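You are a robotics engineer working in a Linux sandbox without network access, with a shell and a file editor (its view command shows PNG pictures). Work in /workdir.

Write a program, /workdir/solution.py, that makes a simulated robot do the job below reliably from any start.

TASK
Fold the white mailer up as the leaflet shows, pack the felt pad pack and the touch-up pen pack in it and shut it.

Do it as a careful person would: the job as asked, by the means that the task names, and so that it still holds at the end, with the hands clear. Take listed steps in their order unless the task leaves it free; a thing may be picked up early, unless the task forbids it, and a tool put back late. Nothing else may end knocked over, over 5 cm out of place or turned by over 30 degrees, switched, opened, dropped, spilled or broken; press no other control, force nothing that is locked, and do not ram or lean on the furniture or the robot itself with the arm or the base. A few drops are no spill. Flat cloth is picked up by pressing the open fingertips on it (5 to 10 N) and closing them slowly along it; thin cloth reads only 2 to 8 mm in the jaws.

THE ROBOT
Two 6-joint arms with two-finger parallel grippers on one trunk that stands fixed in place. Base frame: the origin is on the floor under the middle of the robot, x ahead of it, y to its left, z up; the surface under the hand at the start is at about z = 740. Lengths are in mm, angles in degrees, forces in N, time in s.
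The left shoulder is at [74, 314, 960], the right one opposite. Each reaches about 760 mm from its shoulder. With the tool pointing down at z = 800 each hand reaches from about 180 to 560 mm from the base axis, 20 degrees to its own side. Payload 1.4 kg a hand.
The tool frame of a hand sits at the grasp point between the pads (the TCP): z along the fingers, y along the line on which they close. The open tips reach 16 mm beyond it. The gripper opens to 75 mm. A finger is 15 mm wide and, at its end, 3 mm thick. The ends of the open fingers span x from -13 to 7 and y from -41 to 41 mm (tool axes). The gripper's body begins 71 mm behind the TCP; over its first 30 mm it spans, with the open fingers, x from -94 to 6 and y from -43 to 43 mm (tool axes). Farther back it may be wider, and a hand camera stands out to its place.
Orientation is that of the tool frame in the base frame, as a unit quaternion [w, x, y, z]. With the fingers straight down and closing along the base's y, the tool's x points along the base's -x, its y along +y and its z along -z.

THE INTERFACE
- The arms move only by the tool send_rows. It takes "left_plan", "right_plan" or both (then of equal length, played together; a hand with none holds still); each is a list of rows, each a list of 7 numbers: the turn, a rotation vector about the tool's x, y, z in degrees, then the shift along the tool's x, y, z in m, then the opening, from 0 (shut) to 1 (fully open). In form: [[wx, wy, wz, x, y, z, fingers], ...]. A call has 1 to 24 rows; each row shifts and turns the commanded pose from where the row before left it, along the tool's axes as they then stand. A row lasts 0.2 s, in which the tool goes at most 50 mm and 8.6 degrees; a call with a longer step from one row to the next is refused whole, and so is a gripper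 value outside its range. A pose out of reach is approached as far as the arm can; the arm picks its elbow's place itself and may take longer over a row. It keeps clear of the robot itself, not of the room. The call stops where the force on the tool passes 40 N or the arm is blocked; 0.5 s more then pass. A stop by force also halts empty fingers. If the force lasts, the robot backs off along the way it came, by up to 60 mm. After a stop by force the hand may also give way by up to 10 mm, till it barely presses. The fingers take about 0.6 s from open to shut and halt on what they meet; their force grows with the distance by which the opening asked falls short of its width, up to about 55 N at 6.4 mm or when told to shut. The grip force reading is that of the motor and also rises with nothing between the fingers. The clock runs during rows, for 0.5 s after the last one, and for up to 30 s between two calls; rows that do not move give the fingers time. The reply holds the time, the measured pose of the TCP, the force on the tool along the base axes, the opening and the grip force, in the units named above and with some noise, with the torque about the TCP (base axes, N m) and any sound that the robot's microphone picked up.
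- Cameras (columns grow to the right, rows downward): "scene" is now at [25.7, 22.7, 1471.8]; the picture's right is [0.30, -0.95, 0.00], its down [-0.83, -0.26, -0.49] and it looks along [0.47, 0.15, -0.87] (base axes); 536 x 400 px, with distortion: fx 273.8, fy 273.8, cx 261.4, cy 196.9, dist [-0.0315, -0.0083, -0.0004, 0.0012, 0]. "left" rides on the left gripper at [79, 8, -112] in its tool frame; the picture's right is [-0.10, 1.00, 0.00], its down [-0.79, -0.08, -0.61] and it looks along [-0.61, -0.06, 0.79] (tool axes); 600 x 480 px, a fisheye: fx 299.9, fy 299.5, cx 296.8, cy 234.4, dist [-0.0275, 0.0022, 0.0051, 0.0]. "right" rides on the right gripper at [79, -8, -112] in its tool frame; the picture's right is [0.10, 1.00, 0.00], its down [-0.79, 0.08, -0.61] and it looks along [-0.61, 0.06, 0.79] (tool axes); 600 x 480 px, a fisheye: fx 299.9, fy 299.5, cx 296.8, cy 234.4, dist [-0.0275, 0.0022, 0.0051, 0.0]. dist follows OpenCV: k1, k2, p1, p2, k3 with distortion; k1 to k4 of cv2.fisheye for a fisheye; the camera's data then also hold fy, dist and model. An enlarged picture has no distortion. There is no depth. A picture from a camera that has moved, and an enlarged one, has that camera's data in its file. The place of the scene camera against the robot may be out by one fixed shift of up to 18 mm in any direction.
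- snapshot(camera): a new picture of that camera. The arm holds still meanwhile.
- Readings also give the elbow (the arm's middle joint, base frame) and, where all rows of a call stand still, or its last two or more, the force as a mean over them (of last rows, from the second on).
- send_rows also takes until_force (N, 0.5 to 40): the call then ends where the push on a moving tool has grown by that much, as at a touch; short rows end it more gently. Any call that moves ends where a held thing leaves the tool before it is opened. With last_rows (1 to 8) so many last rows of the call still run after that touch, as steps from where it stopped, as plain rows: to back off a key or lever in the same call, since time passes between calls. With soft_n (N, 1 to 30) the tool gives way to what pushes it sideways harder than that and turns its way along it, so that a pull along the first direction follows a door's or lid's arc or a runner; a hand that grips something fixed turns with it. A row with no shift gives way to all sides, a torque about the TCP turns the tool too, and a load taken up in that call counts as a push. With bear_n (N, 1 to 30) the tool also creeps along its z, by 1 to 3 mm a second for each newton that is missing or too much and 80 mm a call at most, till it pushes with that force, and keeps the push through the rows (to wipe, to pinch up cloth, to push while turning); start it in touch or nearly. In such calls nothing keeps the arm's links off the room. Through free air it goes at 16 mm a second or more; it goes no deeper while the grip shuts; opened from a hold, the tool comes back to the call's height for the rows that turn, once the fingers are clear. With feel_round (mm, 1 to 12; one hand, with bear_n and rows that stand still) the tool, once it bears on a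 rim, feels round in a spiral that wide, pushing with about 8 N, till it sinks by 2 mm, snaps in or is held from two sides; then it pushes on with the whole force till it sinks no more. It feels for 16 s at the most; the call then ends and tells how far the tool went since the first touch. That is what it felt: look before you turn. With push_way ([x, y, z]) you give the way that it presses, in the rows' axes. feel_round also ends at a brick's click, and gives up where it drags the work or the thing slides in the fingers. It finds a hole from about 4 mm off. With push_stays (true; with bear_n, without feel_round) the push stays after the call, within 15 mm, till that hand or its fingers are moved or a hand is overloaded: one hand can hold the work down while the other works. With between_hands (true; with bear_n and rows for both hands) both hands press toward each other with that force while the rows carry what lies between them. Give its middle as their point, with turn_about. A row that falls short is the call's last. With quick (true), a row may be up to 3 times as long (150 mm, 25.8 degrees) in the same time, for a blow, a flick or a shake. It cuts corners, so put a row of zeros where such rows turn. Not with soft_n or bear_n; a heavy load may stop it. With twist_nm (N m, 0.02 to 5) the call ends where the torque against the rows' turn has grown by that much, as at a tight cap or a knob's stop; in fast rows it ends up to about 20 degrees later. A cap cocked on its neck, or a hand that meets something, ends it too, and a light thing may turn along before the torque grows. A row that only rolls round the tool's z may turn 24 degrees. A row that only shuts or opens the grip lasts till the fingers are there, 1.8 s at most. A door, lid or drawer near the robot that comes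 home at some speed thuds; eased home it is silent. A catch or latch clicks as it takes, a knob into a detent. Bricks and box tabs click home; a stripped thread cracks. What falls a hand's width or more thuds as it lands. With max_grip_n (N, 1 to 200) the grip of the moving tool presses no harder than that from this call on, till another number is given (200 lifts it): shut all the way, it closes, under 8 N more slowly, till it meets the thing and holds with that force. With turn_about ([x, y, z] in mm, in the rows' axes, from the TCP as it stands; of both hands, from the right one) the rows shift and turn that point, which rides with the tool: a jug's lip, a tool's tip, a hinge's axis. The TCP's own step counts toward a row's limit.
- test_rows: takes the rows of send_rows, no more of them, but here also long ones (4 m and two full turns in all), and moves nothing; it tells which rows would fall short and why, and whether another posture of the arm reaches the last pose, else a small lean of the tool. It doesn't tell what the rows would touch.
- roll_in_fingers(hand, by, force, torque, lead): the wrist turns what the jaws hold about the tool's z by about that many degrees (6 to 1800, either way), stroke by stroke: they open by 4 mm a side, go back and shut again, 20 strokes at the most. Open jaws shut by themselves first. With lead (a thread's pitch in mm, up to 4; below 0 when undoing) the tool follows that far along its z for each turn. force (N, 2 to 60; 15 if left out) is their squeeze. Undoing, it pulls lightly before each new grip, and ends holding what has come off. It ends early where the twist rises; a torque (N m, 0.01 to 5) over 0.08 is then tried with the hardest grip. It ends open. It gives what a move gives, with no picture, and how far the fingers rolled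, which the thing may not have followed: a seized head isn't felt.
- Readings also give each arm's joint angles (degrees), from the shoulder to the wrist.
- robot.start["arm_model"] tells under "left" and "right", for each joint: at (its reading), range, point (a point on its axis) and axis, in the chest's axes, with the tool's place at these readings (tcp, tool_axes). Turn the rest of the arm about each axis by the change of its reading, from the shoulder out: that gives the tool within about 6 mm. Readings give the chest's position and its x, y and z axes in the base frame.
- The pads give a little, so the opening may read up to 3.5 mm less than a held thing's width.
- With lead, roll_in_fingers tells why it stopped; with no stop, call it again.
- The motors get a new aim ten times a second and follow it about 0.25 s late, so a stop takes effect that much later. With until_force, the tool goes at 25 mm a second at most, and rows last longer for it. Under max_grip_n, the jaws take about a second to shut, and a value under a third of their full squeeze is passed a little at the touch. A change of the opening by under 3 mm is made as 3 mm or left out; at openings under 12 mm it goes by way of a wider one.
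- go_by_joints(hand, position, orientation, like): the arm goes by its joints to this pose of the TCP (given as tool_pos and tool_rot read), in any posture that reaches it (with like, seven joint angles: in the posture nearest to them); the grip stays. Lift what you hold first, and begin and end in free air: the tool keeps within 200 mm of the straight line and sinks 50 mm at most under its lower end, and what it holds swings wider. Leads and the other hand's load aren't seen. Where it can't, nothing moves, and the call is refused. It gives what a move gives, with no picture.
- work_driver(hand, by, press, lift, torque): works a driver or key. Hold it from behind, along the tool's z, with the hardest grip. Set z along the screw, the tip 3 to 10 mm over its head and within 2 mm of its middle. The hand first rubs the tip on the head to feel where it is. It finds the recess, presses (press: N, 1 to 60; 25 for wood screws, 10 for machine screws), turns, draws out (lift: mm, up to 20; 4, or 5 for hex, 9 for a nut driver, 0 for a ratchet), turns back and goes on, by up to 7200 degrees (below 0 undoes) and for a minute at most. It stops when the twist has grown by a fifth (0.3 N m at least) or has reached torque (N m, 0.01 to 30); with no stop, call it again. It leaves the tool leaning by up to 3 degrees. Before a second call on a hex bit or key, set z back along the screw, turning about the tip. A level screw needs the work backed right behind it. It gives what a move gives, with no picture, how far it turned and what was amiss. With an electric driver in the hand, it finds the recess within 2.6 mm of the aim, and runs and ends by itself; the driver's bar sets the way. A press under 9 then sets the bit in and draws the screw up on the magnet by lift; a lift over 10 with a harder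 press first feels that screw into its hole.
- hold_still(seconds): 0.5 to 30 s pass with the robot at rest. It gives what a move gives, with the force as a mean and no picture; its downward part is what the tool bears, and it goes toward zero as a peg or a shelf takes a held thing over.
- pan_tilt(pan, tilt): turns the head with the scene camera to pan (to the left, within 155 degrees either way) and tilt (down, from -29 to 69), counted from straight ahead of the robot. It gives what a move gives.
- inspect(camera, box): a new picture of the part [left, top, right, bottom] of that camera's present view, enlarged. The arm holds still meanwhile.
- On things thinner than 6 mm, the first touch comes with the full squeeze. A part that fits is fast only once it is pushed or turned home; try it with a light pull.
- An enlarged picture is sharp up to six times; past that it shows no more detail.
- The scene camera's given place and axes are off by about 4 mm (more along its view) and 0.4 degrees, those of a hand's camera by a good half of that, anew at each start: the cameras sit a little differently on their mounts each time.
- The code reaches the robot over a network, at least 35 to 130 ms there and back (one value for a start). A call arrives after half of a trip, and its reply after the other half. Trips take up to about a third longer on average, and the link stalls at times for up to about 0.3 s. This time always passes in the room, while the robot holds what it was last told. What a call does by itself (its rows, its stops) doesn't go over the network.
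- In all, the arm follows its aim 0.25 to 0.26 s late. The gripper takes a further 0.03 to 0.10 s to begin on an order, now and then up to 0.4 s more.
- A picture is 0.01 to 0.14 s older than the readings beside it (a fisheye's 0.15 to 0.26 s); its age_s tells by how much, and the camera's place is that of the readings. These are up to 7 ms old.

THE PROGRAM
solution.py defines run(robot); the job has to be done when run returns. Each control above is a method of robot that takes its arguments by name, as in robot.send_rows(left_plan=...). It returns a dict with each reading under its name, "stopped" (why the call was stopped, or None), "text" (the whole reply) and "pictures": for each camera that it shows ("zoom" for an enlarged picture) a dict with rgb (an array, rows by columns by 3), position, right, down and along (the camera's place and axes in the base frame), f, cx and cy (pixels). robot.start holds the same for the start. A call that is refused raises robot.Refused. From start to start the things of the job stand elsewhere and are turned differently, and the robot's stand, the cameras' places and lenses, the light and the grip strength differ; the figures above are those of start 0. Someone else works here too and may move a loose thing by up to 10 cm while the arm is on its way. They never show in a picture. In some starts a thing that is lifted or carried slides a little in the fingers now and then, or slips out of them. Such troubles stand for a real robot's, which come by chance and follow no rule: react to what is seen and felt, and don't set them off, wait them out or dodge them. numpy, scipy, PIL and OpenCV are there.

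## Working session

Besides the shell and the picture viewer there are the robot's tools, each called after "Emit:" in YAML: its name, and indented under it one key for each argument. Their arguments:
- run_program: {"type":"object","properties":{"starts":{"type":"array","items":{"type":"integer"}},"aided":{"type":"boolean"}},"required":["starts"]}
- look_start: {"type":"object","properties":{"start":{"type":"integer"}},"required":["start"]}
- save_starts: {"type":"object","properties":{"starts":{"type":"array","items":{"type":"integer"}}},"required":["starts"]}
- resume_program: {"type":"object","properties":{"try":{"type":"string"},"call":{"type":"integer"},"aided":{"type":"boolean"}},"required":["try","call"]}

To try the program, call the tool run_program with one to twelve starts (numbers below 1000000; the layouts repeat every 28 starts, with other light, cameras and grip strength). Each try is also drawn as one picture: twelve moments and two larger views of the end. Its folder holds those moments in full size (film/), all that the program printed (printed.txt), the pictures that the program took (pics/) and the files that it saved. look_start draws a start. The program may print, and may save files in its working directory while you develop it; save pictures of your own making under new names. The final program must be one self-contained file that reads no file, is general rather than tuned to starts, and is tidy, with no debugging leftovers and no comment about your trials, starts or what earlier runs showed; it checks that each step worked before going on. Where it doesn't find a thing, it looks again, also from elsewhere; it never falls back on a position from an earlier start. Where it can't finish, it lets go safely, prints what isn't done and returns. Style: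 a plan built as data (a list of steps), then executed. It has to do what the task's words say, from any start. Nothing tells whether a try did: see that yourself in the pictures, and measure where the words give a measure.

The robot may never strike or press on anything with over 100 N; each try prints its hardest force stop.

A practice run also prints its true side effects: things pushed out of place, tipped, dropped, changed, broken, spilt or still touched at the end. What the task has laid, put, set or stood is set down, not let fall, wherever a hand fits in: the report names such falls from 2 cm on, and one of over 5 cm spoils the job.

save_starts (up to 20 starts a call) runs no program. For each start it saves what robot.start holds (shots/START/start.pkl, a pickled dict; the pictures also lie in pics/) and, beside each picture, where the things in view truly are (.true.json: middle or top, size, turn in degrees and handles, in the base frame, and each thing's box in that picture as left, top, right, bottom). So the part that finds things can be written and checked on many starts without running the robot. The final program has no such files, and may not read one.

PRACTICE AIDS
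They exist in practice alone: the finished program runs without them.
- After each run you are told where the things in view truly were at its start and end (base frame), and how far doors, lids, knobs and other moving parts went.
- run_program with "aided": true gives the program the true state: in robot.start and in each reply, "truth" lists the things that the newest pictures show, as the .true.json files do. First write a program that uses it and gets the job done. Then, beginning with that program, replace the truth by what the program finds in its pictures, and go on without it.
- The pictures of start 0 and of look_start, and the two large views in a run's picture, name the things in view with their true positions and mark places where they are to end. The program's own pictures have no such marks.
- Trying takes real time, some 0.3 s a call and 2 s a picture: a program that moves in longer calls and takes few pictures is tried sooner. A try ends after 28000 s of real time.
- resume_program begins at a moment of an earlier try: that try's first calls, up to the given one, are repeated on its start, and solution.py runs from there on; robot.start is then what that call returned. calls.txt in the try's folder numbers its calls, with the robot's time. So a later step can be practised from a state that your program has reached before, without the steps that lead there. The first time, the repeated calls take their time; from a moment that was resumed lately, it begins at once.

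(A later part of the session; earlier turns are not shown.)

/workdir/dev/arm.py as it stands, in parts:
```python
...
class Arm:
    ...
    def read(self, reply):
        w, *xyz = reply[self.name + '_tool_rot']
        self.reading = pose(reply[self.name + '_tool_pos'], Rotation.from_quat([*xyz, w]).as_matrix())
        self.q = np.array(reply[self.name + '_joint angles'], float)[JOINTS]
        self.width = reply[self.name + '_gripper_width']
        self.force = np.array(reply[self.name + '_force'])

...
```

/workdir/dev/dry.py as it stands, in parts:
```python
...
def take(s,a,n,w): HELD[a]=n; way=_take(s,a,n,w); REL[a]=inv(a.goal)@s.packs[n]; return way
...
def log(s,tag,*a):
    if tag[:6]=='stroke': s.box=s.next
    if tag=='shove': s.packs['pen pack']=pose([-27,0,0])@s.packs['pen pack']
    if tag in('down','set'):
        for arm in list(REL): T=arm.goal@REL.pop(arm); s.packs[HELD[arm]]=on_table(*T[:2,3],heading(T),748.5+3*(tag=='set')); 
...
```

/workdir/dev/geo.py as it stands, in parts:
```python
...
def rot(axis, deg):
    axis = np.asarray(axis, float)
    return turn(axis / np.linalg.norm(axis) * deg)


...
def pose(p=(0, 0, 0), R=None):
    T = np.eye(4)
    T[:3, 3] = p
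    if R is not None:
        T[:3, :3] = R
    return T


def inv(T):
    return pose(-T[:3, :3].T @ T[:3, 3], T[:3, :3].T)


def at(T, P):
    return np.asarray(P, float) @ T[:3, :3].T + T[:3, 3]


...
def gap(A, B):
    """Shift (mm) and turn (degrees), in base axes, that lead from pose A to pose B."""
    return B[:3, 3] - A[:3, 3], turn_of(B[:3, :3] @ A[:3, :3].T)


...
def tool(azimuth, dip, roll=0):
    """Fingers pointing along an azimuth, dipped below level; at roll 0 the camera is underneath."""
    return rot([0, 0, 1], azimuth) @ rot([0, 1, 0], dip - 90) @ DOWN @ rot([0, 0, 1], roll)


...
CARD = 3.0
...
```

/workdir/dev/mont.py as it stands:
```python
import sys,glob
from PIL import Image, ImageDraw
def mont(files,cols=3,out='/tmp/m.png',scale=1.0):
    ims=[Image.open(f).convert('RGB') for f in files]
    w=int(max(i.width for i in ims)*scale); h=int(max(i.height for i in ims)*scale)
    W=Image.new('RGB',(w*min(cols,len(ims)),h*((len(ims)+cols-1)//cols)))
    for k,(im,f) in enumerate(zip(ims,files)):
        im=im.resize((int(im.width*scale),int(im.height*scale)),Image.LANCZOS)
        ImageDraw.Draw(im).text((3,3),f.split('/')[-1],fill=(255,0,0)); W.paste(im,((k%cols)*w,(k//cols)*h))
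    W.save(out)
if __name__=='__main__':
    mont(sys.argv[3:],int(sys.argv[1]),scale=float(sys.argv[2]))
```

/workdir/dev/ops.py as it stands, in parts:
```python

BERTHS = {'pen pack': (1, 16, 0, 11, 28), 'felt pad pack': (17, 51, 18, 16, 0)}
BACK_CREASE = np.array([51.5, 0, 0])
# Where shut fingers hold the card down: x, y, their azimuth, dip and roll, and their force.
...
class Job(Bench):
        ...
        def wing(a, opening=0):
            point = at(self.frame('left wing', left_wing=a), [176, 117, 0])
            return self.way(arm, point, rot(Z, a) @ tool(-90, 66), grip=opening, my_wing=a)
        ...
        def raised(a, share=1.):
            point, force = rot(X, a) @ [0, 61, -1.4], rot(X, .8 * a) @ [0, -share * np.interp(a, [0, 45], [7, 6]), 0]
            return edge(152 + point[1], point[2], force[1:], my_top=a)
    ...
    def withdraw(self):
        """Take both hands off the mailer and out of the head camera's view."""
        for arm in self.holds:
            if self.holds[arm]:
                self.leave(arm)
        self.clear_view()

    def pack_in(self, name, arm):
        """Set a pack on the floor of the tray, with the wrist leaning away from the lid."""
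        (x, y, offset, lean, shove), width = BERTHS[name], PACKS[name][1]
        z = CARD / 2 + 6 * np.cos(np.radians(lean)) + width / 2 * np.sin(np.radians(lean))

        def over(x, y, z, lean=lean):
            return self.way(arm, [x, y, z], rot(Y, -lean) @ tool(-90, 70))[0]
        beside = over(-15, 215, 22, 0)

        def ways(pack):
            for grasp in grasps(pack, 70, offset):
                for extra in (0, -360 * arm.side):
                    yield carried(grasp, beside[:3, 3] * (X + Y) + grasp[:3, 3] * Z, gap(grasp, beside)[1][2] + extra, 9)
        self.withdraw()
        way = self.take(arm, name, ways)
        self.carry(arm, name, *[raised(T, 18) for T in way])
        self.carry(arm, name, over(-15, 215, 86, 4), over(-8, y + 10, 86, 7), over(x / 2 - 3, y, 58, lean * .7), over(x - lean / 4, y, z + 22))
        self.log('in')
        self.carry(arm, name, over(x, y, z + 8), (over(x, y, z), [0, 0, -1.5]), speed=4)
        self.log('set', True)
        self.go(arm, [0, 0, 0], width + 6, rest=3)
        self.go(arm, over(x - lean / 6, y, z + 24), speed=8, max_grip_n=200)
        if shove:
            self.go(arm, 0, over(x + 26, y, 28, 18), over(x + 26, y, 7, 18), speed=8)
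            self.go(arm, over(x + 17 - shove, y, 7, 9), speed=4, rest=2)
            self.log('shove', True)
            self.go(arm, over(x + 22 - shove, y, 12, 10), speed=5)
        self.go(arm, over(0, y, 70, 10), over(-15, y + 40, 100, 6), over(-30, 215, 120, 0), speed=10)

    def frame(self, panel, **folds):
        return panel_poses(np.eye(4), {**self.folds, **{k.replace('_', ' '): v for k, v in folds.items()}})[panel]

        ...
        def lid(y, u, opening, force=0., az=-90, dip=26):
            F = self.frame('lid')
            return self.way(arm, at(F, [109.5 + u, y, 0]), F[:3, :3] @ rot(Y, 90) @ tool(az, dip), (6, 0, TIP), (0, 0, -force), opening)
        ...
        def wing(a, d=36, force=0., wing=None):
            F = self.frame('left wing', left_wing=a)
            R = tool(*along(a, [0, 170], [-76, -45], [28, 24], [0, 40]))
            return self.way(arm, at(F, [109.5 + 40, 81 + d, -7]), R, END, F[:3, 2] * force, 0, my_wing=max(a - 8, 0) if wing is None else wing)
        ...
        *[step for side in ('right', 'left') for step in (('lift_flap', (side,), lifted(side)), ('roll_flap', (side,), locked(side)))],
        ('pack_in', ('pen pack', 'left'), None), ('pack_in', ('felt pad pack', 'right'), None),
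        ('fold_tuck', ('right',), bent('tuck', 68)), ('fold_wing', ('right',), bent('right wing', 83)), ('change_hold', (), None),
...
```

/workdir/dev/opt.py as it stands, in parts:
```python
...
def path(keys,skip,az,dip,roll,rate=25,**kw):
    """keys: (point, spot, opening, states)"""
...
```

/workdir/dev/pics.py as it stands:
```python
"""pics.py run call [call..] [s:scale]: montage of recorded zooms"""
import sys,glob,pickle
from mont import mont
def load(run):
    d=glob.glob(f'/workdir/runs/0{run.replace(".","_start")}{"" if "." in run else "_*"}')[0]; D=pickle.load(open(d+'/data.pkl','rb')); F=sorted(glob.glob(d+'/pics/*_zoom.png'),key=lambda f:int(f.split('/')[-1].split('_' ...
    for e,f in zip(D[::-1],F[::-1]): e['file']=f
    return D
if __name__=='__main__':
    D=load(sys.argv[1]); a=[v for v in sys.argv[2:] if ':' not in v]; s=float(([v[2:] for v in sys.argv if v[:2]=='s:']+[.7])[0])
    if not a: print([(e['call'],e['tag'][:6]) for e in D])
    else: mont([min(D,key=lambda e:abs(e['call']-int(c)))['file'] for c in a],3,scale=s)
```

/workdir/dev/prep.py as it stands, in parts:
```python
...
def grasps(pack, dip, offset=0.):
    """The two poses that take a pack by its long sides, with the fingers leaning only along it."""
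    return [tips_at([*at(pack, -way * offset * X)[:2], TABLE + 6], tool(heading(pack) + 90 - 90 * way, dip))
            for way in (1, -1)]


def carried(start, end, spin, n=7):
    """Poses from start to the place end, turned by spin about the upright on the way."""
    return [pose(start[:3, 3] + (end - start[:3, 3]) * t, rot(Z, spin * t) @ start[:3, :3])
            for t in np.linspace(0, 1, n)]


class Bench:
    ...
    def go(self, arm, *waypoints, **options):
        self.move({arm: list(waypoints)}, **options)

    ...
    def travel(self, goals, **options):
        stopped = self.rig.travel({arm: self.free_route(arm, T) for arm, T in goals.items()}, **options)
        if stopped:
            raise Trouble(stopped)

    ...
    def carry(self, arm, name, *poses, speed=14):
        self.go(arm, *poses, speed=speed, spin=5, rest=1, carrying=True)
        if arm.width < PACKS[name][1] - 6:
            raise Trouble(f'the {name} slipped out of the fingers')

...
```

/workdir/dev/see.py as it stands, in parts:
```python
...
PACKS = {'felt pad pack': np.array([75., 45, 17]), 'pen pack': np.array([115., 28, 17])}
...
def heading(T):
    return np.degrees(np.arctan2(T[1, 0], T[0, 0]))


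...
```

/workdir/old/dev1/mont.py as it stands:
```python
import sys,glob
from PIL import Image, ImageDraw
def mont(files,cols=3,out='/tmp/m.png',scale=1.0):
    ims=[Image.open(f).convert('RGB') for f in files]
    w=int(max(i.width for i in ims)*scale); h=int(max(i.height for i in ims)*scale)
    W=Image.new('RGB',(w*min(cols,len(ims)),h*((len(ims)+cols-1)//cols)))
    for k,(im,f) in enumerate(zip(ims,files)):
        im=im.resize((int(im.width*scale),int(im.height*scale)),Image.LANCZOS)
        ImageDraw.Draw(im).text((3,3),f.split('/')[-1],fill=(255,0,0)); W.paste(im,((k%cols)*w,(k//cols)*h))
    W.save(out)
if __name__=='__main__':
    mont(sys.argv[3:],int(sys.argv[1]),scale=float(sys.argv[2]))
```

```bash
cd /workdir/dev; cat see.py; tail -60 ../runs/075*/log.txt | cut -c1-200; python pics.py 75
```

```text
# ---------------------------------------------------------------- seeing
TABLE = 740.0
FLOOR = TABLE + 1.4
CUBE = np.array(list(itertools.product((-.5, .5), repeat=3)))
PACKS = {'felt pad pack': np.array([75., 45, 17]), 'pen pack': np.array([115., 28, 17])}


def on_table(x, y, yaw=0., z=FLOOR):
    return pose([x, y, z], rot(Z, yaw))


def heading(T):
    return np.degrees(np.arctan2(T[1, 0], T[0, 0]))


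def slid(T, v):
    """Pose T shifted by v[:2] and turned by v[2] on the table."""
    return nudge(T, [v[0], v[1], 0, 0, 0, v[2]])


class View:
    """A picture, with its colours measured against those of the table top."""

    def __init__(self, pic, camera, wood=None):
        self.pic, self.camera = pic, camera
        rgb = cv2.GaussianBlur(pic['rgb'].astype('f4'), (0, 0), .7)
        r, g, b = rgb.reshape(-1, 3)[::7].T
        self.wood = np.median(rgb.reshape(-1, 3)[::7][(r > 90) & (b < .72 * r) & (g > .66 * r)], 0) if wood is None else wood
        self.r, self.g, self.b = np.moveaxis(rgb / self.wood, -1, 0)
        self.card = self.b - .7 * self.r
        self.white = np.clip((self.b - 1.25) / .45, 0, 1)
        hand = (self.r < .55) & (self.b > 1.4 * self.r) & (self.b < 2.6 * self.r)
        self.hidden = cv2.dilate(cv2.erode(hand.astype('u1'), np.ones((9, 9))), np.ones((17, 17))).astype('f4')

    def pixels(self, P):
        return project(self.pic, self.camera, P)

    def shows(self, uv):
        inside = (uv > 3).all(-1) & (uv < np.array(self.r.shape[::-1]) - 4).all(-1)
        return inside & (sample(self.hidden, uv) < .1)

    def tint(self, name):
        """How much each pixel looks like this pack, from 0 to 1: its top and sides, and its colour alone."""
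        green = (self.g + .03) / (self.r + .03)
        if name == 'pen pack':
            return (np.clip((.98 - green) / .2, 0, 1),) * 2
        grey = np.median((self.b / (self.r + .01))[self.b > 1.3 * self.r + .02])
        body = np.clip((green - 1.04) / .24, 0, 1) * np.clip((1.15 - self.r) / .25, 0, 1)
        return body, body * np.clip(cv2.GaussianBlur(self.b - grey * self.r, (0, 0), 2) / .08, 0, 1)

    def from_above(self, image, z, step, x=(130, 870), y=(-560, 560)):
        """The image as a map of the level z: rows run along x, columns along y."""
        x, y = np.arange(*x, step), np.arange(*y, step)
        uv = self.pixels(np.stack(np.broadcast_arrays(x[:, None], y, z), -1)).astype('f4')
        return cv2.remap(image.astype('f4'), uv[..., 0], uv[..., 1], cv2.INTER_LINEAR), x, y


def best_match(chart, x, y, shape, yaws, margin):
    """Where on a chart the polygons shape(yaw) are filled best, with the least of anything around them."""
    step, best = x[1] - x[0], (-np.inf, None)
    half = int((max(np.hypot(*p.T).max() for yaw in yaws for p in shape(yaw)) + margin) / step) + 1
    chart = cv2.copyMakeBorder(chart, half, half, half, half, cv2.BORDER_CONSTANT, value=0)
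    for yaw in yaws:
        body = np.zeros((2 * half + 1,) * 2, 'f4')
        for p in shape(yaw):
            cv2.fillPoly(body, [((p / step + half)[:, ::-1] * 16).astype('i4')], 1, shift=4)
        rim = cv2.dilate(body, np.ones((int(margin / step) * 2 + 1,) * 2)) - body
        score = (cv2.matchTemplate(chart, body / body.sum(), cv2.TM_CCORR)
                 - cv2.matchTemplate(np.abs(chart), rim / rim.sum(), cv2.TM_CCORR))
        i, j = np.unravel_index(score.argmax(), score.shape)
        if score[i, j] > best[0]:
            best = score[i, j], (x[i], y[j], yaw)
    return best


def spot_blank(view):
    """Rough pose of the flat blank anywhere on the table, or None."""
    def outline(yaw):
        return [panel[3] @ rot(Z, yaw)[:2, :2].T for panel in PANELS.values()]
    score, place = best_match(*view.from_above(view.white, TABLE + CARD, 4.), outline, range(0, 360, 3), 16)
    return on_table(*place) if score > .55 else None


def spot_pack(view, name):
    """Pose of a pack that lies anywhere on the table, or None."""
    size, (body, colour) = PACKS[name], view.tint(name)
    corners, middle = CUBE * size, TABLE + size[2] / 2

    def silhouette(yaw, slant=np.zeros(2)):
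        P = corners @ rot(Z, yaw).T
        return [cv2.convexHull((P[:, :2] + P[:, 2:] * slant).astype('f4'))[:, 0]]

    def filled(tint, step, *window):
        chart, x, y = view.from_above(tint, middle, step, *window)
        chart = cv2.morphologyEx(chart, cv2.MORPH_CLOSE, np.ones((int(8 / step) * 2 + 1,) * 2))
        return chart - .6 * (1 - chart) * view.from_above(view.white, middle, step, *window)[0], x, y
    score, (x, y, yaw) = best_match(*filled(colour, 3.), silhouette, range(0, 180, 6), 15)
    if score < .5:
        return None
    slant = ([x, y] - view.camera[:2, 3]) / (view.camera[2, 3] - middle)
    score, place = best_match(*filled(body, .7, (x - 90, x + 90), (y - 90, y + 90)), lambda a: silhouette(a, slant),
                              yaw + np.arange(-12, 12.1, 1.5), 9)
    return on_table(*place, middle) if score > .55 else None


def spot_table_edge(view):
    """How far ahead of the robot the table top begins."""
    chart, x, y = view.from_above(view.r * (view.b < 1.25 * view.r), TABLE, 2.)
    level = np.percentile(chart[:, np.abs(y) < 480], 70, axis=1)
    top = level > .85 * np.median(level[(x > 360) & (x < 460)])
    return x[np.argmax(np.convolve(top, np.ones(25), 'valid') == 25)]


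def spot_leaflet(view, blank, edge):
    """The near left corner of the leaflet's stand, or None."""
    chart, x, y = view.from_above((view.b > 1.3) & (view.b > 1.45 * view.r), TABLE, 3.)
    chart = (chart > .5) & (x[:, None] > edge + 150) & (x[:, None] < edge + 500) & (y < 100) & (y > -400)
    covered = np.zeros(chart.shape, 'u1')
    for panel in PANELS.values():
        outline = at(blank, np.c_[panel[3], np.zeros(len(panel[3]))])[:, :2]
        cv2.fillPoly(covered, [((outline - [x[0], y[0]]) / 3)[:, ::-1].round().astype('i4')], 1)
    chart = cv2.morphologyEx(chart.astype('u1'), cv2.MORPH_CLOSE, np.ones((3, 3))) > cv2.dilate(covered, np.ones((7, 7)))
    _, labels, stats, _ = cv2.connectedComponentsWithStats(cv2.morphologyEx(chart.astype('u1'), cv2.MORPH_OPEN, np.ones((5, 5))))
    if len(stats) < 2 or stats[1:, 4].max() < 600:
        return None
    i, j = np.nonzero(labels == 1 + stats[1:, 4].argmax())
    near = np.percentile(x[i], 1)
    return np.array([near, np.percentile(y[j][x[i] < near + 50], 99.5)])


class Eyes:
    """The head camera, held still over the table."""

    def __init__(self, rig):
        self.rig, self.levelling = rig, np.eye(4)
        rig.call('pan_tilt', pan=0, tilt=60)
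        self.whole = self.wide()

    def view(self, pic, wood=None):
        return View(pic, self.levelling @ camera_pose(pic), wood)

    def wide(self):
        return self.view(self.rig.call('snapshot', camera='scene')['pictures']['scene'])

    def zoom(self, points, margin=9):
        """An enlarged picture that holds these points."""
        uv, size = self.whole.pixels(points), np.array(self.whole.r.shape[::-1])
        half = size * max(1 / 12, *((np.ptp(uv, axis=0) / 2 + margin) / size))
        middle = np.clip((uv.min(0) + uv.max(0)) / 2, half, size - half)
        box = [int(v) for v in (*(middle - half), *(middle + half))]
        return self.view(self.rig.call('inspect', camera='scene', box=box)['pictures']['zoom'], self.whole.wood)

    def blank(self, level=False):
        """Pose of the flat blank, or None. It lies level, so it can also show how the camera is tilted."""
        self.whole = self.wide()
        rough = spot_blank(self.whole)
        if rough is None:
            return None
        view = self.zoom(at(rough, EDGE_POINT))
        place = (lambda x: nudge(rough, x)) if level else (lambda x: slid(rough, x))
        _, T, count, share = fit_flat(view.pic, lambda x: (view.camera, place(x)),
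                                      np.array([9, 9, 12, .5, .5, 3] if level else [9, 9, 3.]), (12, 8, 4, 3, 3))
        if count < 120 or share < .7:
            return None
        flat = on_table(*T[:2, 3], heading(T))
        self.levelling = flat @ inv(T) @ self.levelling
        return flat
  470 gripped:  | r[-116 -382    5]w44
  473 in:  | r[ 12 -51  34]w44
  475 set:  | r[ 15 -52  13]w44
  look [443.7  84. ] 2.4 front=89 back=89 lfe=89 lbe=89 lo=90 lt=81 li=99 rfe=90 rbe=90 ro=90 rt=81 ri=98
== 23 fold_tuck ('right',) call 479 try 0
  482 hold: @455,79,742 | l[55 63 83]w2
  495 tuck: back=90 tuck=159 @455,80,744 t3 | r[ 43 -16 121]w0
  look [444.3  85. ] 2.7 front=89 back=90 tuck=84 lfe=89 lbe=89 lo=90 lt=81 li=99 rfe=90 rbe=90 ro=90 rt=81 ri=98
== 24 fold_wing ('right',) call 497 try 0
  508 wing: rw=165 tuck=77 @458,81,743 y4 t1 | r[ 46 -44  96]w0
  509 back: rw=97 @458,81,742 | r[ 18 -93  97]w0
  look [446.8  85.7] 3.0 front=89 back=90 tuck=84 lfe=89 lbe=89 lo=90 lt=81 li=99 rfe=90 rbe=90 rw=97 ro=90 rt=81 ri=98
  look [446.8  85.7] 3.0 front=89 back=90 tuck=84 lfe=89 lbe=89 lo=90 lt=81 li=99 rfe=90 rbe=90 rw=97 ro=90 rt=81 ri=98
== 25 change_hold () call 512 try 0
  516 hold: front=90 @459,81,742 y3 t0 | r[-52 -51  39]w3
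  look [447.7  85.7] 3.0 front=90 back=90 tuck=84 lfe=90 lbe=89 lo=90 lt=81 li=99 rfe=90 rbe=90 rw=97 ro=90 rt=81 ri=98
== 26 fold_wing ('left',) call 517 try 0
  528 wing: back=88 lw=166 lid=-4 @460,80,741 | l[49 46 98]w0
  529 back: back=89 lw=97 | l[20 95 99]w1
  look [448.7  84.5] 2.4 front=90 back=89 tuck=84 lfe=89 lbe=89 lw=97 lo=90 lt=81 li=99 rfe=90 rbe=90 rw=97 ro=90 rt=81 ri=98
  look [448.7  84.5] 2.4 front=90 back=89 tuck=84 lfe=89 lbe=89 lw=97 lo=90 lt=81 li=99 rfe=90 rbe=90 rw=97 ro=90 rt=81 ri=98
== 27 shut_lid ('left',) call 532 try 0
  534 wedge: back=90 lid=3 tuck=114 | l[ 32  26 143]w39
  537 lid 16 f=[-1.  0. -4.] lag=[-1.  -1.1  2.6]: back=91 lid=9 tuck=118 @459,80,741 | l[ 19  26 136]w36
  538 lid 26 f=[-1.1  0.  -4. ] lag=[-4.3 -0.9  1.8]: lid=15 tuck=121 @458,80,741 | l[ 11  26 129]w35
    539 {} stopped in row 4 (left hand): the held thing left the tool; the commanded pose is now the measured one
  540 lid 36 f=[-1.8  0.  -4. ] lag=[ 2.2 -0.6  2.5]: lfe=90 lid=21 tuck=128 @448,78,741 y4 | l[ -5  25 119]w35
  541 lid 45 f=[-1.5  0.  -4. ] lag=[ 0.5 -0.6  1.2]: lid=27 tuck=132 @445,78,741 | l[-10  26 110]w35
  542 lid 53 f=[-1.4  0.  -4. ] lag=[-0.7 -0.6 -0.9]: lid=34 tuck=135 | l[-14  26 103]w35
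  543 lid 60 f=[-1.5  0.  -4.3] lag=[ 2.2 -0.2 -0.7]: lid=44 tuck=133 | l[-20  25  95]w38
  544 lid 66 f=[-1.2  0.  -4.5] lag=[ 4.4 -0.3 -3.1]: lid=49 tuck=130 | l[-23  25  89]w42
  546 lid 71 f=[-0.5  0.  -5.4] lag=[ 4.3 -1.3 -2.4]: lid=53 tuck=128 | l[-22  26  82]w50
  547 open: lid=54 tuck=110 @441,78,741 y5 | l[-31  24  81]w64
  549 down: lid=78 tuck=100 | l[-38  25  65]w64
  550 press: lid=81 tuck=98 | l[-39  26  63]w64
  551 press:  | l[-40  27  61]w64
  552 press: lw=98 | l[-42  30  57]w64
  553 ease: lw=97 | l[-38  24  65]w65
  554 ease: lid=72 tuck=103 @437,79,741 y6 | l[-42  26  73]w64
  look [425.1  84.2] 5.8 front=90 back=89 lid=48 tuck=84 lfe=90 lbe=89 lw=97 lo=90 lt=81 li=99 rfe=90 rbe=90 rw=97 ro=90 rt=81 ri=98
== 27 shut_lid ('left',) call 561 try 1
  563 wedge: lid=48 tuck=84 @436,79,741 | l[ 27  28 142]w39
  566 lid 16 f=[-1.  0. -4.] lag=[ 9.7 -5.4  6.8]:  | l[  9  30 132]w36
  567 lid 26 f=[ 0.5  0.  -4. ] lag=[ 4.3 -5.4  6.6]:  | l[  3  30 124]w36
  568 lid 36 f=[ 1.1  0.  -4. ] lag=[ 0.2 -4.7  4.2]: lid=53 | l[ -3  30 117]w36
  569 lid 45 f=[ 1.1  0.  -4. ] lag=[-0.  -4.6  4.3]: lid=60 @435,79,741 y7 | l[-10  29 107]w36
  570 lid 53 f=[ 1.1  0.  -4. ] lag=[-0.2 -4.3  3.5]: lid=65 | l[-14  29  99]w36
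  571 lid 60 f=[ 1.1  0.  -4. ] lag=[ 0.1 -4.7  3. ]: lid=71 @434,80,741 | l[-18  30  91]w39
  572 lid 66 f=[ 1.1  0.  -4. ] lag=[ 1.1 -4.8  2.3]: lid=75 @433,80,741 y8 | l[-20  30  84]w42
  574 lid 71 f=[ 1.3  0.  -4. ] lag=[ 2.4 -5.   2.3]: lid=79 tuck=79 @431,80,741 y9 | l[-20  30  77]w49
  575 open: lid=78 tuck=78 @413,85,742 y17 | l[-37  28  78]w64
  577 down: lid=80 rw=98 tuck=75 @413,84,747 t7 | l[-48  28  71]w64
  578 press: lid=81 rw=99 tuck=73 t6 | l[-49  29  68]w64
  579 press: lid=82 rw=101 tuck=71 | l[-50  30  64]w64
  580 press: lw=98 rw=103 tuck=70 @413,84,746 t5 | l[-50  31  62]w64
  581 ease: lw=99 rw=104 tuck=69 | l[-45  26  70]w64
  582 ease: lw=97 lid=81 rw=97 @409,84,741 y19 t0 | l[-44  26  74]w64
  look [389.6  95.5] 19.5 front=90 back=91 lid=50 tuck=69 lfe=90 lbe=89 lw=97 lo=90 lt=81 li=99 rfe=90 rbe=90 rw=97 ro=90 rt=81 ri=98
TROUBLE not done
  590 end: lid=50 @400,90,741 y20 | r[ -84 -231  130]w24
[(291, 'spread'), (296, 'look'), (302, 'look'), (306, 'ear'), (312, 'look'), (316, 'ear'), (322, 'look'), (328, 'look'), (332, 'ear'), (338, 'look'), (342, 'ear'), (348, 'look'), (351, 'front'), (357, 'look'), (363, 'look'), (367, 'back'), (373, 'look'), (379, 'look'), (387, 'look'), (390, 'up'), (393, 'over'), (395, 'down'), (407, 'look'), (413, 'look'), (421, 'look'), (424, 'up'), (427, 'over'), (429, 'down'), (439, 'look'), (454, 'set'), (459, 'shove'), (463, 'look'), (475, 'set'), (479, 'look'), (495, 'tuck'), (497, 'look'), (511, 'look'), (512, 'look'), (517, 'look'), (531, 'look'), (532, 'look'), (546, 'lid 71'), (549, 'down'), (561, 'look'), (574, 'lid 71'), (577, 'down'), (589, 'look'), (590, 'end')]
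```

```bash
cd /workdir/dev; cat util.py | head -30; cat > /tmp/pk.py <<'E'
import sys; sys.path.insert(0,'/workdir/dev')
from util import *
from pics import load
for run in sys.argv[1:]:
  D=load(run)
  for e in D:
    if e['step']>=21:
        B=np.linalg.inv(e['gauge'])@e['box']
        print(e['call'],e['tag'],{k[:4]:(at(inv(B),v[0]).round().tolist(),round(v[1]-heading(B)),v[2]) for k,v in e['packs'].items()})
E
python /tmp/pk.py 75
```

```text
import numpy as np, cv2, json
def load(f):
    c=json.load(open(f[:-4]+'.json')); c={k:(np.array(v) if isinstance(v,list) else v) for k,v in c.items()}
    c['rgb']=cv2.imread(f)[:,:,::-1].copy(); return c
def proj(c,P):
    P=np.asarray(P,float)-c['position']; z=P@c['along']; x=P@c['right']/z; y=P@c['down']/z
    if c.get('model')=='fisheye':
        X=P@c['right'];Y=P@c['down'];r=np.hypot(X,Y)+1e-9; t=np.arctan2(r,z); k=c['dist']
        td=t*(1+k[0]*t**2+k[1]*t**4+k[2]*t**6+k[3]*t**8); x=X/r*td; y=Y/r*td
    elif c.get('model')=='radial':
        k1,k2,p1,p2,k3=c['dist']; r2=x*x+y*y; g=1+k1*r2+k2*r2**2+k3*r2**3
        x,y=x*g+2*p1*x*y+p2*(r2+2*x*x),y*g+p1*(r2+2*y*y)+2*p2*x*y
    return np.stack([x*c['f']+c['cx'],y*c.get('fy',c['f'])+c['cy']],-1)
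def rect(c,o,ex,ey,xr,yr,s):
    X,Y=np.meshgrid(np.arange(xr[0]*s,xr[1]*s)/s,np.arange(yr[1]*s,yr[0]*s,-1)/s)
    uv=proj(c,np.array(o)+X[...,None]*ex+Y[...,None]*ey).astype(np.float32)
    return cv2.remap(c['rgb'],uv[...,0],uv[...,1],cv2.INTER_CUBIC)
def grid(im,xr,yr,s,step=10):
    im=im.copy(); ov=im.copy()
    for x in range(int(np.ceil(xr[0]/step))*step,xr[1],step):
        u=int((x-xr[0])*s); cv2.line(ov,(u,0),(u,im.shape[0]),(255,0,0) if x%50==0 else (0,120,255),1)
        if x%(2*step)==0: cv2.putText(im,str(x),(u+1,10),0,.35,(255,255,0),1);cv2.putText(ov,str(x),(u+1,10),0,.35,(255,255,0),1)
    for y in range(int(np.ceil(yr[0]/step))*step,yr[1],step):
        v=int((yr[1]-y)*s); cv2.line(ov,(0,v),(im.shape[1],v),(255,0,0) if y%50==0 else (0,120,255),1)
        if y%(2*step)==0: cv2.putText(im,str(y),(0,v-1),0,.35,(255,255,0),1);cv2.putText(ov,str(y),(0,v-1),0,.35,(255,255,0),1)
    return cv2.addWeighted(im,.65,ov,.35,0)
def save(im,f='/tmp/m.png'): cv2.imwrite(f,im[:,:,::-1])Traceback (most recent call last):
  File "/tmp/pk.py", line 9, in <module>
    print(e['call'],e['tag'],{k[:4]:(at(inv(B),v[0]).round().tolist(),round(v[1]-heading(B)),v[2]) for k,v in e['packs'].items()})
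                                     ^^
NameError: name 'at' is not defined
```

```bash
cd /workdir/dev; cat > lib.py <<'E'
import sys,os; sys.path.insert(0,'/workdir/dev')
exec(''.join(open(f'/workdir/dev/{n}.py').read() for n in('geo','arm','flat','see','dbg','push','prep','ops')))
E
sed -i 's/from util import \*/from lib import */' /tmp/pk.py; python /tmp/pk.py 75
```

```text
454 set {'felt': ([-109.0, -393.0, 7.0], -51, 0), 'touc': ([-2.0, 23.0, 15.0], 90, 11)}
459 shove {'felt': ([-109.0, -393.0, 7.0], -51, 0), 'touc': ([-27.0, 20.0, 10.0], 94, 0)}
463 look {'felt': ([-109.0, -393.0, 7.0], -51, 0), 'touc': ([-27.0, 20.0, 10.0], 94, 0)}
475 set {'felt': ([14.0, -37.0, 16.0], 91, 15), 'touc': ([-27.0, 20.0, 10.0], 94, 0)}
479 look {'felt': ([19.0, -35.0, 10.0], 91, 0), 'touc': ([-27.0, 20.0, 10.0], 94, 0)}
495 tuck {'felt': ([19.0, -36.0, 12.0], 91, 3), 'touc': ([-27.0, 20.0, 14.0], 94, 3)}
497 look {'felt': ([18.0, -36.0, 11.0], 91, 1), 'touc': ([-27.0, 20.0, 12.0], 93, 1)}
511 look {'felt': ([17.0, -36.0, 11.0], 91, 0), 'touc': ([-28.0, 20.0, 11.0], 94, 0)}
512 look {'felt': ([17.0, -36.0, 11.0], 91, 0), 'touc': ([-28.0, 20.0, 11.0], 94, 0)}
517 look {'felt': ([17.0, -36.0, 11.0], 91, 0), 'touc': ([-28.0, 20.0, 11.0], 94, 0)}
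531 look {'felt': ([18.0, -36.0, 10.0], 91, 0), 'touc': ([-28.0, 20.0, 10.0], 93, 0)}
532 look {'felt': ([18.0, -36.0, 10.0], 91, 0), 'touc': ([-28.0, 20.0, 10.0], 93, 0)}
546 lid 71 f=[-0.5  0.  -5.4] lag=[ 4.3 -1.3 -2.4] {'felt': ([19.0, -36.0, 10.0], 91, 0), 'touc': ([-26.0, 20.0, 11.0], 94, 0)}
549 down {'felt': ([19.0, -37.0, 10.0], 91, 0), 'touc': ([-26.0, 20.0, 10.0], 93, 0)}
561 look {'felt': ([19.0, -37.0, 10.0], 91, 0), 'touc': ([-26.0, 20.0, 10.0], 94, 0)}
574 lid 71 f=[ 1.3  0.  -4. ] lag=[ 2.4 -5.   2.3] {'felt': ([20.0, -38.0, 10.0], 90, 0), 'touc': ([-27.0, 20.0, 10.0], 94, 0)}
577 down {'felt': ([20.0, -36.0, 19.0], 91, 7), 'touc': ([-31.0, 20.0, 13.0], 97, 7)}
589 look {'felt': ([26.0, -32.0, 10.0], 90, 0), 'touc': ([-31.0, 19.0, 10.0], 96, 0)}
590 end {'felt': ([26.0, -32.0, 10.0], 90, 0), 'touc': ([-31.0, 19.0, 10.0], 96, 0)}
```

```bash
cd /workdir/dev; cat dry.py; cat /tmp/reach.sh
```

```text
"""dry.py first last [x y yaw] [s:start] [p:rows] [l:limit]: clearances along the plan, offline"""
import sys,pickle,inspect,json,numpy as np,cv2,body
exec(''.join(open(f'/workdir/dev/{n}.py').read() for n in('geo','arm','flat','see','push')))
for n in('prep','ops'): exec(compile(open(f'/workdir/dev/{n}.py').read(),n,'exec'))
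np.set_printoptions(precision=0,suppress=True,linewidth=170)
opt=lambda k,d:([v[2:] for v in sys.argv[1:] if v[:2]==k+':']+[d])[0]
a=[v for v in sys.argv[1:] if ':' not in v]; first,last=int(a[0]),int(a[1]); cx,cy,yaw=map(float,a[2:5]) if len(a)>2 else(440,20,0)
want=[int(k) for k in opt('p','-1').split(',')]; LIM=float(opt('l',6)); S=opt('s',None)
exec(opt('x','pass'))
class Robot: start=pickle.load(open(f'/workdir/shots/{S or 6}/start.pkl','rb'))
job=Job(Robot); job.box=job.place=on_table(cx,cy,yaw); job.leaflet=np.array([cx+90,cy-195]); job.edge=200; state={'tilt':0.}; queue=[]; row=0; step=-1; ims=[]; LOW=[]
job.packs={'felt pad pack':on_table(cx-20,cy-405,40,748.5),'pen pack':on_table(cx-20,cy+405,70,748.5)}
if S:
    th={t['name']:t for c in('left','right','scene') for t in json.load(open(f'/workdir/shots/{S}/pics/000_{c}.true.json'))['things']}
    job.box=on_table(*th['white mailer']['centre'][:2],th['white mailer']['yaw']+90)
    job.packs={k:on_table(*th[n]['centre'][:2],th[n]['yaw'],748.5) for k,n in(('felt pad pack',)*2,('pen pack','touch-up pen pack'))}
    pic=Robot.start['pictures']['scene']; v=View(pic,camera_pose(pic)); job.edge=spot_table_edge(v); job.leaflet=spot_leaflet(v,job.box,job.edge)
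    job.leaflet=np.array([job.edge+300.,-110])
    while off_leaflet(job.leaflet,at(job.box,EDGE_POINT))<40 and job.leaflet[0]<job.edge+400: job.leaflet+=[5,-10]
    if S=='10': job.leaflet=np.array([544,-107.])
    job.place=on_table(np.median([job.edge+128,434,job.leaflet[0]-100]),max(20,job.leaflet[1]+195)); print('START',S,'edge',job.edge,'leaflet',job.leaflet,'place',job.place[:2,3])
HP='tip finger carriage body motor lug cam stalk'.split()
ROOM=[('chest',body.Hull(body.cube((-70,125),(-230,230),(860,915))),np.eye(4)),('plate',body.Hull(body.cube((-70,125),(-420,420),(880,905))),np.eye(4)),
      ('leaflet',body.Hull(np.array([(x,y,z) for y in(0,-420) for x,z in((0,0),(134,265),(193,0))],float)),pose([*job.leaflet,740]))]
def note(self,paths,k,n):
    new={}
    for p in paths.values():
        if k<len(p) and isinstance(p[k],tuple): new.update(next((v for v in p[k] if isinstance(v,dict)),{}))
    old=dict(state); state.update(new)
    queue.extend({key:old.get(key,0)+(v-old.get(key,0))*t for key,v in state.items()} for t in np.arange(1,n+1)/n)
def play(self,plans,**kw):
    global row
    near={}; n=max(map(len,plans.values())); r0=row; margin=(99,'')
    for i in range(n):
        for a,p in plans.items(): a.goal_q,a.grip,a.push=p[i]; a.q=a.goal_q; a.reading=a.chain(a.q)[0]; a.width=a.grip if a.grip or not HELD.get(a) else PACKS[HELD[a]][1]
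        st=dict(queue[min(i,len(queue)-1)]); row+=1
        if not first<=step<=last: continue
        B=job.box
        if st['tilt']: B=B@hinge(np.array([51.5,0,0]),Y,st['tilt']); st['back']=max(st['tilt'],st.get('back',0))
        ps={a:body.parts(a,a.goal_q,a.width) for a in self.arms.values()}
        for a,T in REL.items(): ps[a].append(('pack',PK[HELD[a]],a.goal@T))
        d=body.vs_parts(*ps.values(),36); d={k:v-(8 if all(n.rstrip('+-') in HP for n in k) else 28) for k,v in d.items()}
        d={('L'+k[0],'R'+k[1]):v for k,v in d.items()}
        for a in ps:
            if a not in plans and not BOTH: continue
            e={**body.vs_box(ps[a],B,st,LIM),**body.vs_table(ps[a]),**body.vs_parts([p for p in ps[a] if p[0]!='upper'],ROOM+[(k[:3],PK[k],T) for k,T in job.packs.items() if k!=HELD.get(a)],20)}
            d.update({(a.name[0].upper()+m,t):v for (m,t),v in e.items() if not((m[:3]=='tip' and t not in('leaflet','fel','pen') and PLAN[step][0]!='pack_in' or m in('pack','tip+','tip-') and t in('table','floor')) and v>-2.5)})
            m=np.minimum(a.q-a.range[:,0],a.range[:,1]-a.q); margin=min(margin,(m.min(),f'{a.name[0]}J{m.argmin()+1}'))
        for k,v in d.items():
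            if v<LIM and v<near.get(k,(99,))[0]: near[k]=(v,row)
        if row in want:
            it=body.scene(B,st,*ps.values())+[(PK[k],T,(0,200,0)) for k,T in job.packs.items() if k not in HELD.values()]; ims.append(np.hstack([body.draw(it,az,el,job.box[:3,3]+[0,0,70],1.0,(500,380)) for az,el in((180,12),(180,90),(110,15))])); cv2.putText(ims[-1],str(row),(3,15),0,.5,0)
    queue.clear()
    best={}
    for (m,t),(v,r) in sorted(near.items(),key=lambda t:t[1]): best.setdefault((m[0],t.rstrip('+-')),f'{m}/{t}:{v:.0f}@{r}')
    if near or margin[0]<5: print(f'   {[f.filename[0]+str(f.lineno) for f in inspect.stack() if f.filename in("ops","prep")][-1]} rows {r0+1}-{row}:',' '.join(list(best.values())[:5]),f'{margin[1]} margin {margin[0]:.0f}' if margin[0]<5 else '')
BOTH=opt('b',0); HELD,REL={},{}; PK={k:body.Hull(body.cube(*[(-v/2,v/2) for v in s])) for k,s in PACKS.items()}
Rig.note,Rig.play=note,play; Rig.call=lambda *a,**k:{}
Arm.now=property(lambda a:a.goal); Job.sight=lambda s,a,**k:a.sightings.append(0) or True
Job.find_blank=lambda s,*a,**k:s.clear_view(); Job.survey=lambda s:s.clear_view(); Job.find_pack=lambda s,n,a:s.packs[n]; Job.pack_in_hand_view=lambda s,a,n:s.packs[n]
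_take,_stroke,_pull=Job.take,Pusher.plan,Job.pull_in
def take(s,a,n,w): HELD[a]=n; way=_take(s,a,n,w); REL[a]=inv(a.goal)@s.packs[n]; return way
def pull(s,a,p): print('   pull in'); _pull(s,a,p); s.packs[HELD[a]]=pose(-90*unit((p[:3,3]-a.points[0])*[1,1,0]))@p
def stroke(s,B,G):
    import time; t=time.time(); p=_stroke(s,B,G); n=len(p[job.left])-2
    job.next=next(r[n] for r,m,h in s.strokes(B,G,min(25,s.room(B)-2,s.room(G)-2)) if len(r)>n and all(np.allclose(tips_at(h[a][1][n+1],h[a][0]),p[a][-1]) for a in p))
    print('   stroke to',job.next[:2,3],round(heading(job.next)),'e%d'%min(job.ease(a,[raised(q[0],50),*q,raised(q[-1],60)]) for a,q in p.items()),'%.0fs'%(time.time()-t)); return p
def log(s,tag,*a):
    if tag[:6]=='stroke': s.box=s.next
    if tag=='shove': s.packs['pen pack']=pose([-27,0,0])@s.packs['pen pack']
    if tag in('down','set'):
        for arm in list(REL): T=arm.goal@REL.pop(arm); s.packs[HELD[arm]]=on_table(*T[:2,3],heading(T),748.5+3*(tag=='set')); 
Job.take,Pusher.plan,Job.log,Job.pull_in=take,stroke,log,pull
Job.look=lambda s:s.folds.update({k:v for k,v in state.items() if k!='tilt'})
try:
    for step,(name,args,_) in list(enumerate(PLAN))[:last+1]:
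        if step<first and step in(1,4,5)+(2,3)*(not S): continue
        if step>=first and not S: print(step,name,args,'row',row)
        HELD.clear()
        if name=='park' and job.parked(args[0]): continue
        getattr(job,name)(*[job.rig.arms.get(a,a) for a in args])
        job.look()
except Trouble as e: print('TROUBLE',e,[f.filename+str(f.lineno) for f in inspect.trace() if f.filename in('ops','prep')])
if ims: cv2.imwrite('/tmp/m.png',np.vstack(ims))
cd /workdir/dev
for p in "$@"; do (echo -n "$p: "; python dry.py 6 30 $p l:-20 2>&1 | grep -v '^[0-9]' | sed 's/rows.*: //' | grep -o 'TROUBLE.*\|^ *o[0-9]*.*margin.*' | awk '{if($1=="TROUBLE")print; else print $1,$(NF-2),$NF}' | sort -u | tr '\n' ';'; echo) ; done
```

```bash
cd /workdir/dev; cp ops.py ../old/ops_ctx10.py; python - <<'E'
s=open('ops.py').read()
s=s.replace("""BERTHS = {'pen pack': (1, 16, 0, 11, 28), 'felt pad pack': (17, 51, 18, 16, 0)}""",
"""# Where the fingertips set a pack down: x, y, how far from its middle they hold it, and their lean away from the lid.
BERTHS = {'felt pad pack': (20, 42, 20, 18), 'pen pack': (-18, 22, 24, -5)}""")
a=s.index("    def pack_in("); b=s.index("    def frame(")
s=s[:a]+'''    def pack_in(self, name, arm):
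        """Set a pack on the floor of the tray, clear of where the wings and the tuck will come down."""
        (x, y, offset, lean), width = BERTHS[name], PACKS[name][1]
        z = CARD / 2 + 6 * np.cos(np.radians(lean)) + width / 2 * np.sin(np.radians(abs(lean)))

        def over(x, y, z, lean=lean):
            return self.way(arm, [x, y, z], rot(Y, -lean) @ tool(-90, 70))[0]

        def ways(pack):
            for grasp in grasps(pack, 70, offset):
                for extra in (0, -360 * arm.side):
                    yield carried(grasp, beside[:3, 3] * (X + Y) + grasp[:3, 3] * Z, gap(grasp, beside)[1][2] + extra, 9)

        def sunk(z):
            return over(x - (z - 12) * np.tan(np.radians(lean)) / 2 - min(z - 12, 3), y, z)
        beside = over(-15, 215, 22, 0)
        self.withdraw()
        way = self.take(arm, name, ways)
        self.carry(arm, name, *[raised(T, 18) for T in way])
        self.carry(arm, name, over(-15, 215, 86, 4), over(-8, y + 10, 86, 7), sunk(56), sunk(z + 22))
        self.log('in')
        self.carry(arm, name, sunk(z + 8), (over(x, y, z), [0, 0, -1.5]), speed=4)
        self.log('set', True)
        self.go(arm, [0, 0, 0], width + 6, rest=3)
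        self.go(arm, sunk(z + 24), speed=8, max_grip_n=200)
        self.go(arm, over(-5, y, 70, 8), over(-15, y + 40, 100, 6), over(-30, 215, 120, 0), speed=10)

'''+s[b:]
s=s.replace("('pack_in', ('pen pack', 'left'), None), ('pack_in', ('felt pad pack', 'right'), None),","('pack_in', ('felt pad pack', 'right'), None), ('pack_in', ('pen pack', 'left'), None),")
open('ops.py','w').write(s)
E
python dry.py 21 22 440 90 0 l:8; python dry.py 21 22 440 20 0 l:3
```

```text
TROUBLE the right arm does not reach [502. -70. 962.] (joints [ 25.  56.  20.  87.  68. -63.]) ['ops190', 'prep47', 'prep42']
21 pack_in ('felt pad pack', 'right') row 1696
22 pack_in ('pen pack', 'left') row 1845
   o302 rows 1930-1954: Lm5/tuck:-12@1953 
   o304 rows 1955-1962: Lm5/tuck:-20@1961 Ltip+/fel:-1@1960 
   o306 rows 1963-1968: Lm5/tuck:-20@1963 Ltip+/fel:-1@1965 
   o307 rows 1969-1972: Lm5/tuck:-20@1969 Ltip+/fel:0@1969 
```

```bash
cd /workdir/dev; sed -n 186,191p ops.py; python - <<'E'
s=open('ops.py').read()
s=s.replace("(20, 42, 20, 18), 'pen pack': (-18, 22, 24, -5)}","(20, 42, 20, 18, 70), 'pen pack': (-18, 22, 24, -5, 55)}")
s=s.replace("(x, y, offset, lean), width","(x, y, offset, lean, dip), width").replace("rot(Y, -lean) @ tool(-90, 70))[0]\n\n        def ways","rot(Y, -lean) @ tool(-90, dip))[0]\n\n        def ways").replace("grasps(pack, 70, offset)","grasps(pack, dip, offset)")
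open('ops.py','w').write(s)
E
for c in "-18,26,28,-5,55" "-18,26,28,-5,48" "-17,26,28,0,52" ; do echo $c; python dry.py 22 22 440 50 0 l:3 "x:BERTHS['pen pack']=($c)" | tail -n +2; done
```

```text
            point = at(self.frame('left wing', left_wing=a), [176, 117, 0])
            return self.way(arm, point, rot(Z, a) @ tool(-90, 66), grip=opening, my_wing=a)
        self.hold(self.other(arm), 'flap' if self.holds[self.other(arm)] == 'flap' else 'tray')
        start = self.folds[arm.name + ' wing']
        self.go(arm, (wing(start)[0] @ pose([0, 0, -90]), 44))
        self.go(arm, wing(start, 44), wing(start), speed=12, rest=2, max_grip_n=30)
-18,26,28,-5,55
   o302 rows 1936-1959: Lm5/tuck:-17@1958 
   o304 rows 1960-1967: Lm5/tuck:-23@1966 Lpack/fel:-0@1966 
   o306 rows 1968-1973: Lm5/tuck:-23@1968 
   o307 rows 1974-1977: Lm5/tuck:-22@1974 
   o308 rows 1978-2003: Lm5/tuck:-1@1978 
-18,26,28,-5,48
   o302 rows 1936-1959: Lm5/tuck:-10@1958 
   o304 rows 1960-1967: Lm5/tuck:-18@1966 Lpack/fel:-0@1966 Lcarriage-/front:1@1966 Lcarriage+/left inner:1@1966 Lcarriage+/left top:1@1966 
   o306 rows 1968-1973: Lm5/tuck:-18@1968 Lcarriage-/front:1@1970 Lcarriage+/left inner:1@1970 Lcarriage+/left top:1@1970 
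   o307 rows 1974-1977: Lm5/tuck:-17@1974 
   o308 rows 1978-2003: Lm5/tuck:1@1978 
-17,26,28,0,52
   o302 rows 1936-1959: Lm5/tuck:-6@1958 
   o304 rows 1960-1967: Lm5/tuck:-12@1966 Lcarriage-/front:-0@1966 Lpack/fel:-0@1966 
   o306 rows 1968-1973: Lm5/tuck:-12@1968 Lcarriage-/front:-0@1968 
   o307 rows 1974-1977: Lm5/tuck:-10@1974 Lfinger-/front:1@1974 
```

```bash
cd /workdir/dev; python - <<'E'
s=open('ops.py').read()
a=s.index("# Where the fingertips set a pack"); b=s.index("BACK_CREASE = ")
s=s[:a]+"""# Where the fingertips set a pack down: x, y, how far from its middle they hold it, and their lean away from the lid.
BERTHS = {'pen pack': (1, 2, 0, 13), 'felt pad pack': (19, 43, 20, 18)}
"""+s[b:]
a=s.index("    def pack_in("); b=s.index("    def frame(")
s=s[:a]+'''    def in_tray(self, arm, x, y, z, lean, force=(0, 0, 0)):
        return self.way(arm, [x, y, z], rot(Y, -lean) @ tool(-90, 70), push=force)

    def out_of_tray(self, arm, y):
        self.go(arm, self.in_tray(arm, -4, y, 70, 12), self.in_tray(arm, -15, y + 40, 100, 8), self.in_tray(arm, -30, 215, 120, 0), speed=10)

    def pack_in(self, name, arm):
        """Set a pack on the floor of the tray, clear of where the wings will come down."""
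        (x, y, offset, lean), width = BERTHS[name], PACKS[name][1]
        z = CARD / 2 + 6 * np.cos(np.radians(lean)) + width / 2 * np.sin(np.radians(lean))

        def over(x, y, z, lean=lean):
            return self.in_tray(arm, x, y, z, lean)[0]

        def ways(pack):
            for grasp in grasps(pack, 70, offset):
                for extra in (0, -360 * arm.side):
                    yield carried(grasp, beside[:3, 3] * (X + Y) + grasp[:3, 3] * Z, gap(grasp, beside)[1][2] + extra, 9)
        beside = over(-15, 215, 22, 0)
        self.withdraw()
        way = self.take(arm, name, ways)
        self.carry(arm, name, *[raised(T, 18) for T in way])
        self.carry(arm, name, over(-15, 215, 86, 4), over(-8, y + 10, 86, 7), over(x / 2 - 3, y, 58, lean * .7), over(x - lean / 4, y, z + 22))
        self.log('in')
        self.carry(arm, name, over(x, y, z + 8), (over(x, y, z), [0, 0, -1.5]), speed=4)
        self.log('set', True)
        self.go(arm, [0, 0, 0], width + 6, rest=3)
        self.go(arm, over(x - lean / 6, y, z + 24), speed=8, max_grip_n=200)
        if name == 'pen pack':
            self.go(arm, 0, over(26, y + 3, 28, 22), over(26, y + 3, 7, 22), speed=8)
            self.go(arm, over(-8, y + 3, 7, 12), speed=4, rest=2)
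            self.log('shove', True)
            self.go(arm, over(-3, y + 3, 12, 13), speed=5)
        self.out_of_tray(arm, y)

    def close_up(self, arm):
        """Draw the pen pack back to the felt pads, out of the tuck's way."""
        self.travel({arm: self.in_tray(arm, -30, 215, 120, 0)[0]})
        self.go(arm, 0, self.in_tray(arm, -15, 45, 100, 6), self.in_tray(arm, -20, 5, 60, 6), self.in_tray(arm, -22, 5, 32, 7), speed=14)
        self.go(arm, self.in_tray(arm, -22, 5, 21, 7, (0, 0, -3)), speed=4, rest=1)
        self.go(arm, self.in_tray(arm, -11, 5, 21, 10, (1.5, 0, -3)), speed=3, rest=2)
        self.log('drawn', True)
        self.go(arm, self.in_tray(arm, -11, 5, 30, 10), speed=5)
        self.out_of_tray(arm, 5)

'''+s[b:]
s=s.replace("('pack_in', ('felt pad pack', 'right'), None), ('pack_in', ('pen pack', 'left'), None),","('pack_in', ('pen pack', 'left'), None), ('pack_in', ('felt pad pack', 'right'), None), ('close_up', ('left',), None),")
s=s.replace("self.go(arm, (wing(start)[0] @ pose([0, 0, -90]), 44))","self.go(arm, (wing(start)[0] @ pose([0, 0, -65]), 44))")
open('ops.py','w').write(s)
d=open('dry.py').read()
d=d.replace("pose([-27,0,0])@s.packs","pose([-27,0,0])@s.packs").replace("PLAN[step][0]!='pack_in'","PLAN[step][0] not in('pack_in','close_up')")
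open('dry.py','w').write(d)
E
python dry.py 21 23 440 50 0 l:4; python dry.py 9 10 440 50 0 l:6;  /tmp/reach.sh "440 90 0" "450 90 -4" "450 90 4" "420 20 4" "420 90 -4" "455 20 -4"
```

```text
21 pack_in ('pen pack', 'left') row 1694
   o307 rows 1826-1832: Lcarriage-/front:4@1831 
   o309 rows 1833-1838: Lcarriage-/front:3@1835 
   o313 rows 1852-1861: Lfinger-/front:1@1859 
   o315 rows 1862-1863: Lcarriage-/front:3@1862 
22 pack_in ('felt pad pack', 'right') row 1893
   o307 rows 1977-1983: Rtip+/pen:-1@1982 
   o309 rows 1984-1990: Rtip+/pen:-3@1987 
   o310 rows 1991-1994: Rtip+/pen:-1@1991 
23 close_up ('left',) row 2018
   o322 rows 2052-2055: Ltip-/pen:0@2054 
   o323 rows 2056-2061: Ltip-/pen:-0@2059 Ltip+/fel:3@2059 
9 spread_wing ('left',) row 512
   o191 rows 522-531: Ltip+/left wing:-3@529 
   o192 rows 532-541: Ltip+/left wing:-3@532 Lfinger-/tuck:6@535 
   o194 rows 542-544: Ltip+/left wing:-3@543 Lfinger-/tuck:6@542 
   o195 rows 545-547: Ltip+/left wing:-3@545 
10 spread_wing ('right',) row 556
   o188 rows 594-603: Lcarriage-/front:5@597 
   o191 rows 613-622: Rtip-/right wing:-3@620 
   o192 rows 623-632: Rtip-/right wing:-3@623 Rfinger+/tuck:6@626 
   o194 rows 633-635: Rtip-/right wing:-3@634 Rfinger+/tuck:6@633 
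   o195 rows 636-638: Rtip-/right wing:-3@636 bash: /tmp/reach.sh: Permission denied
```

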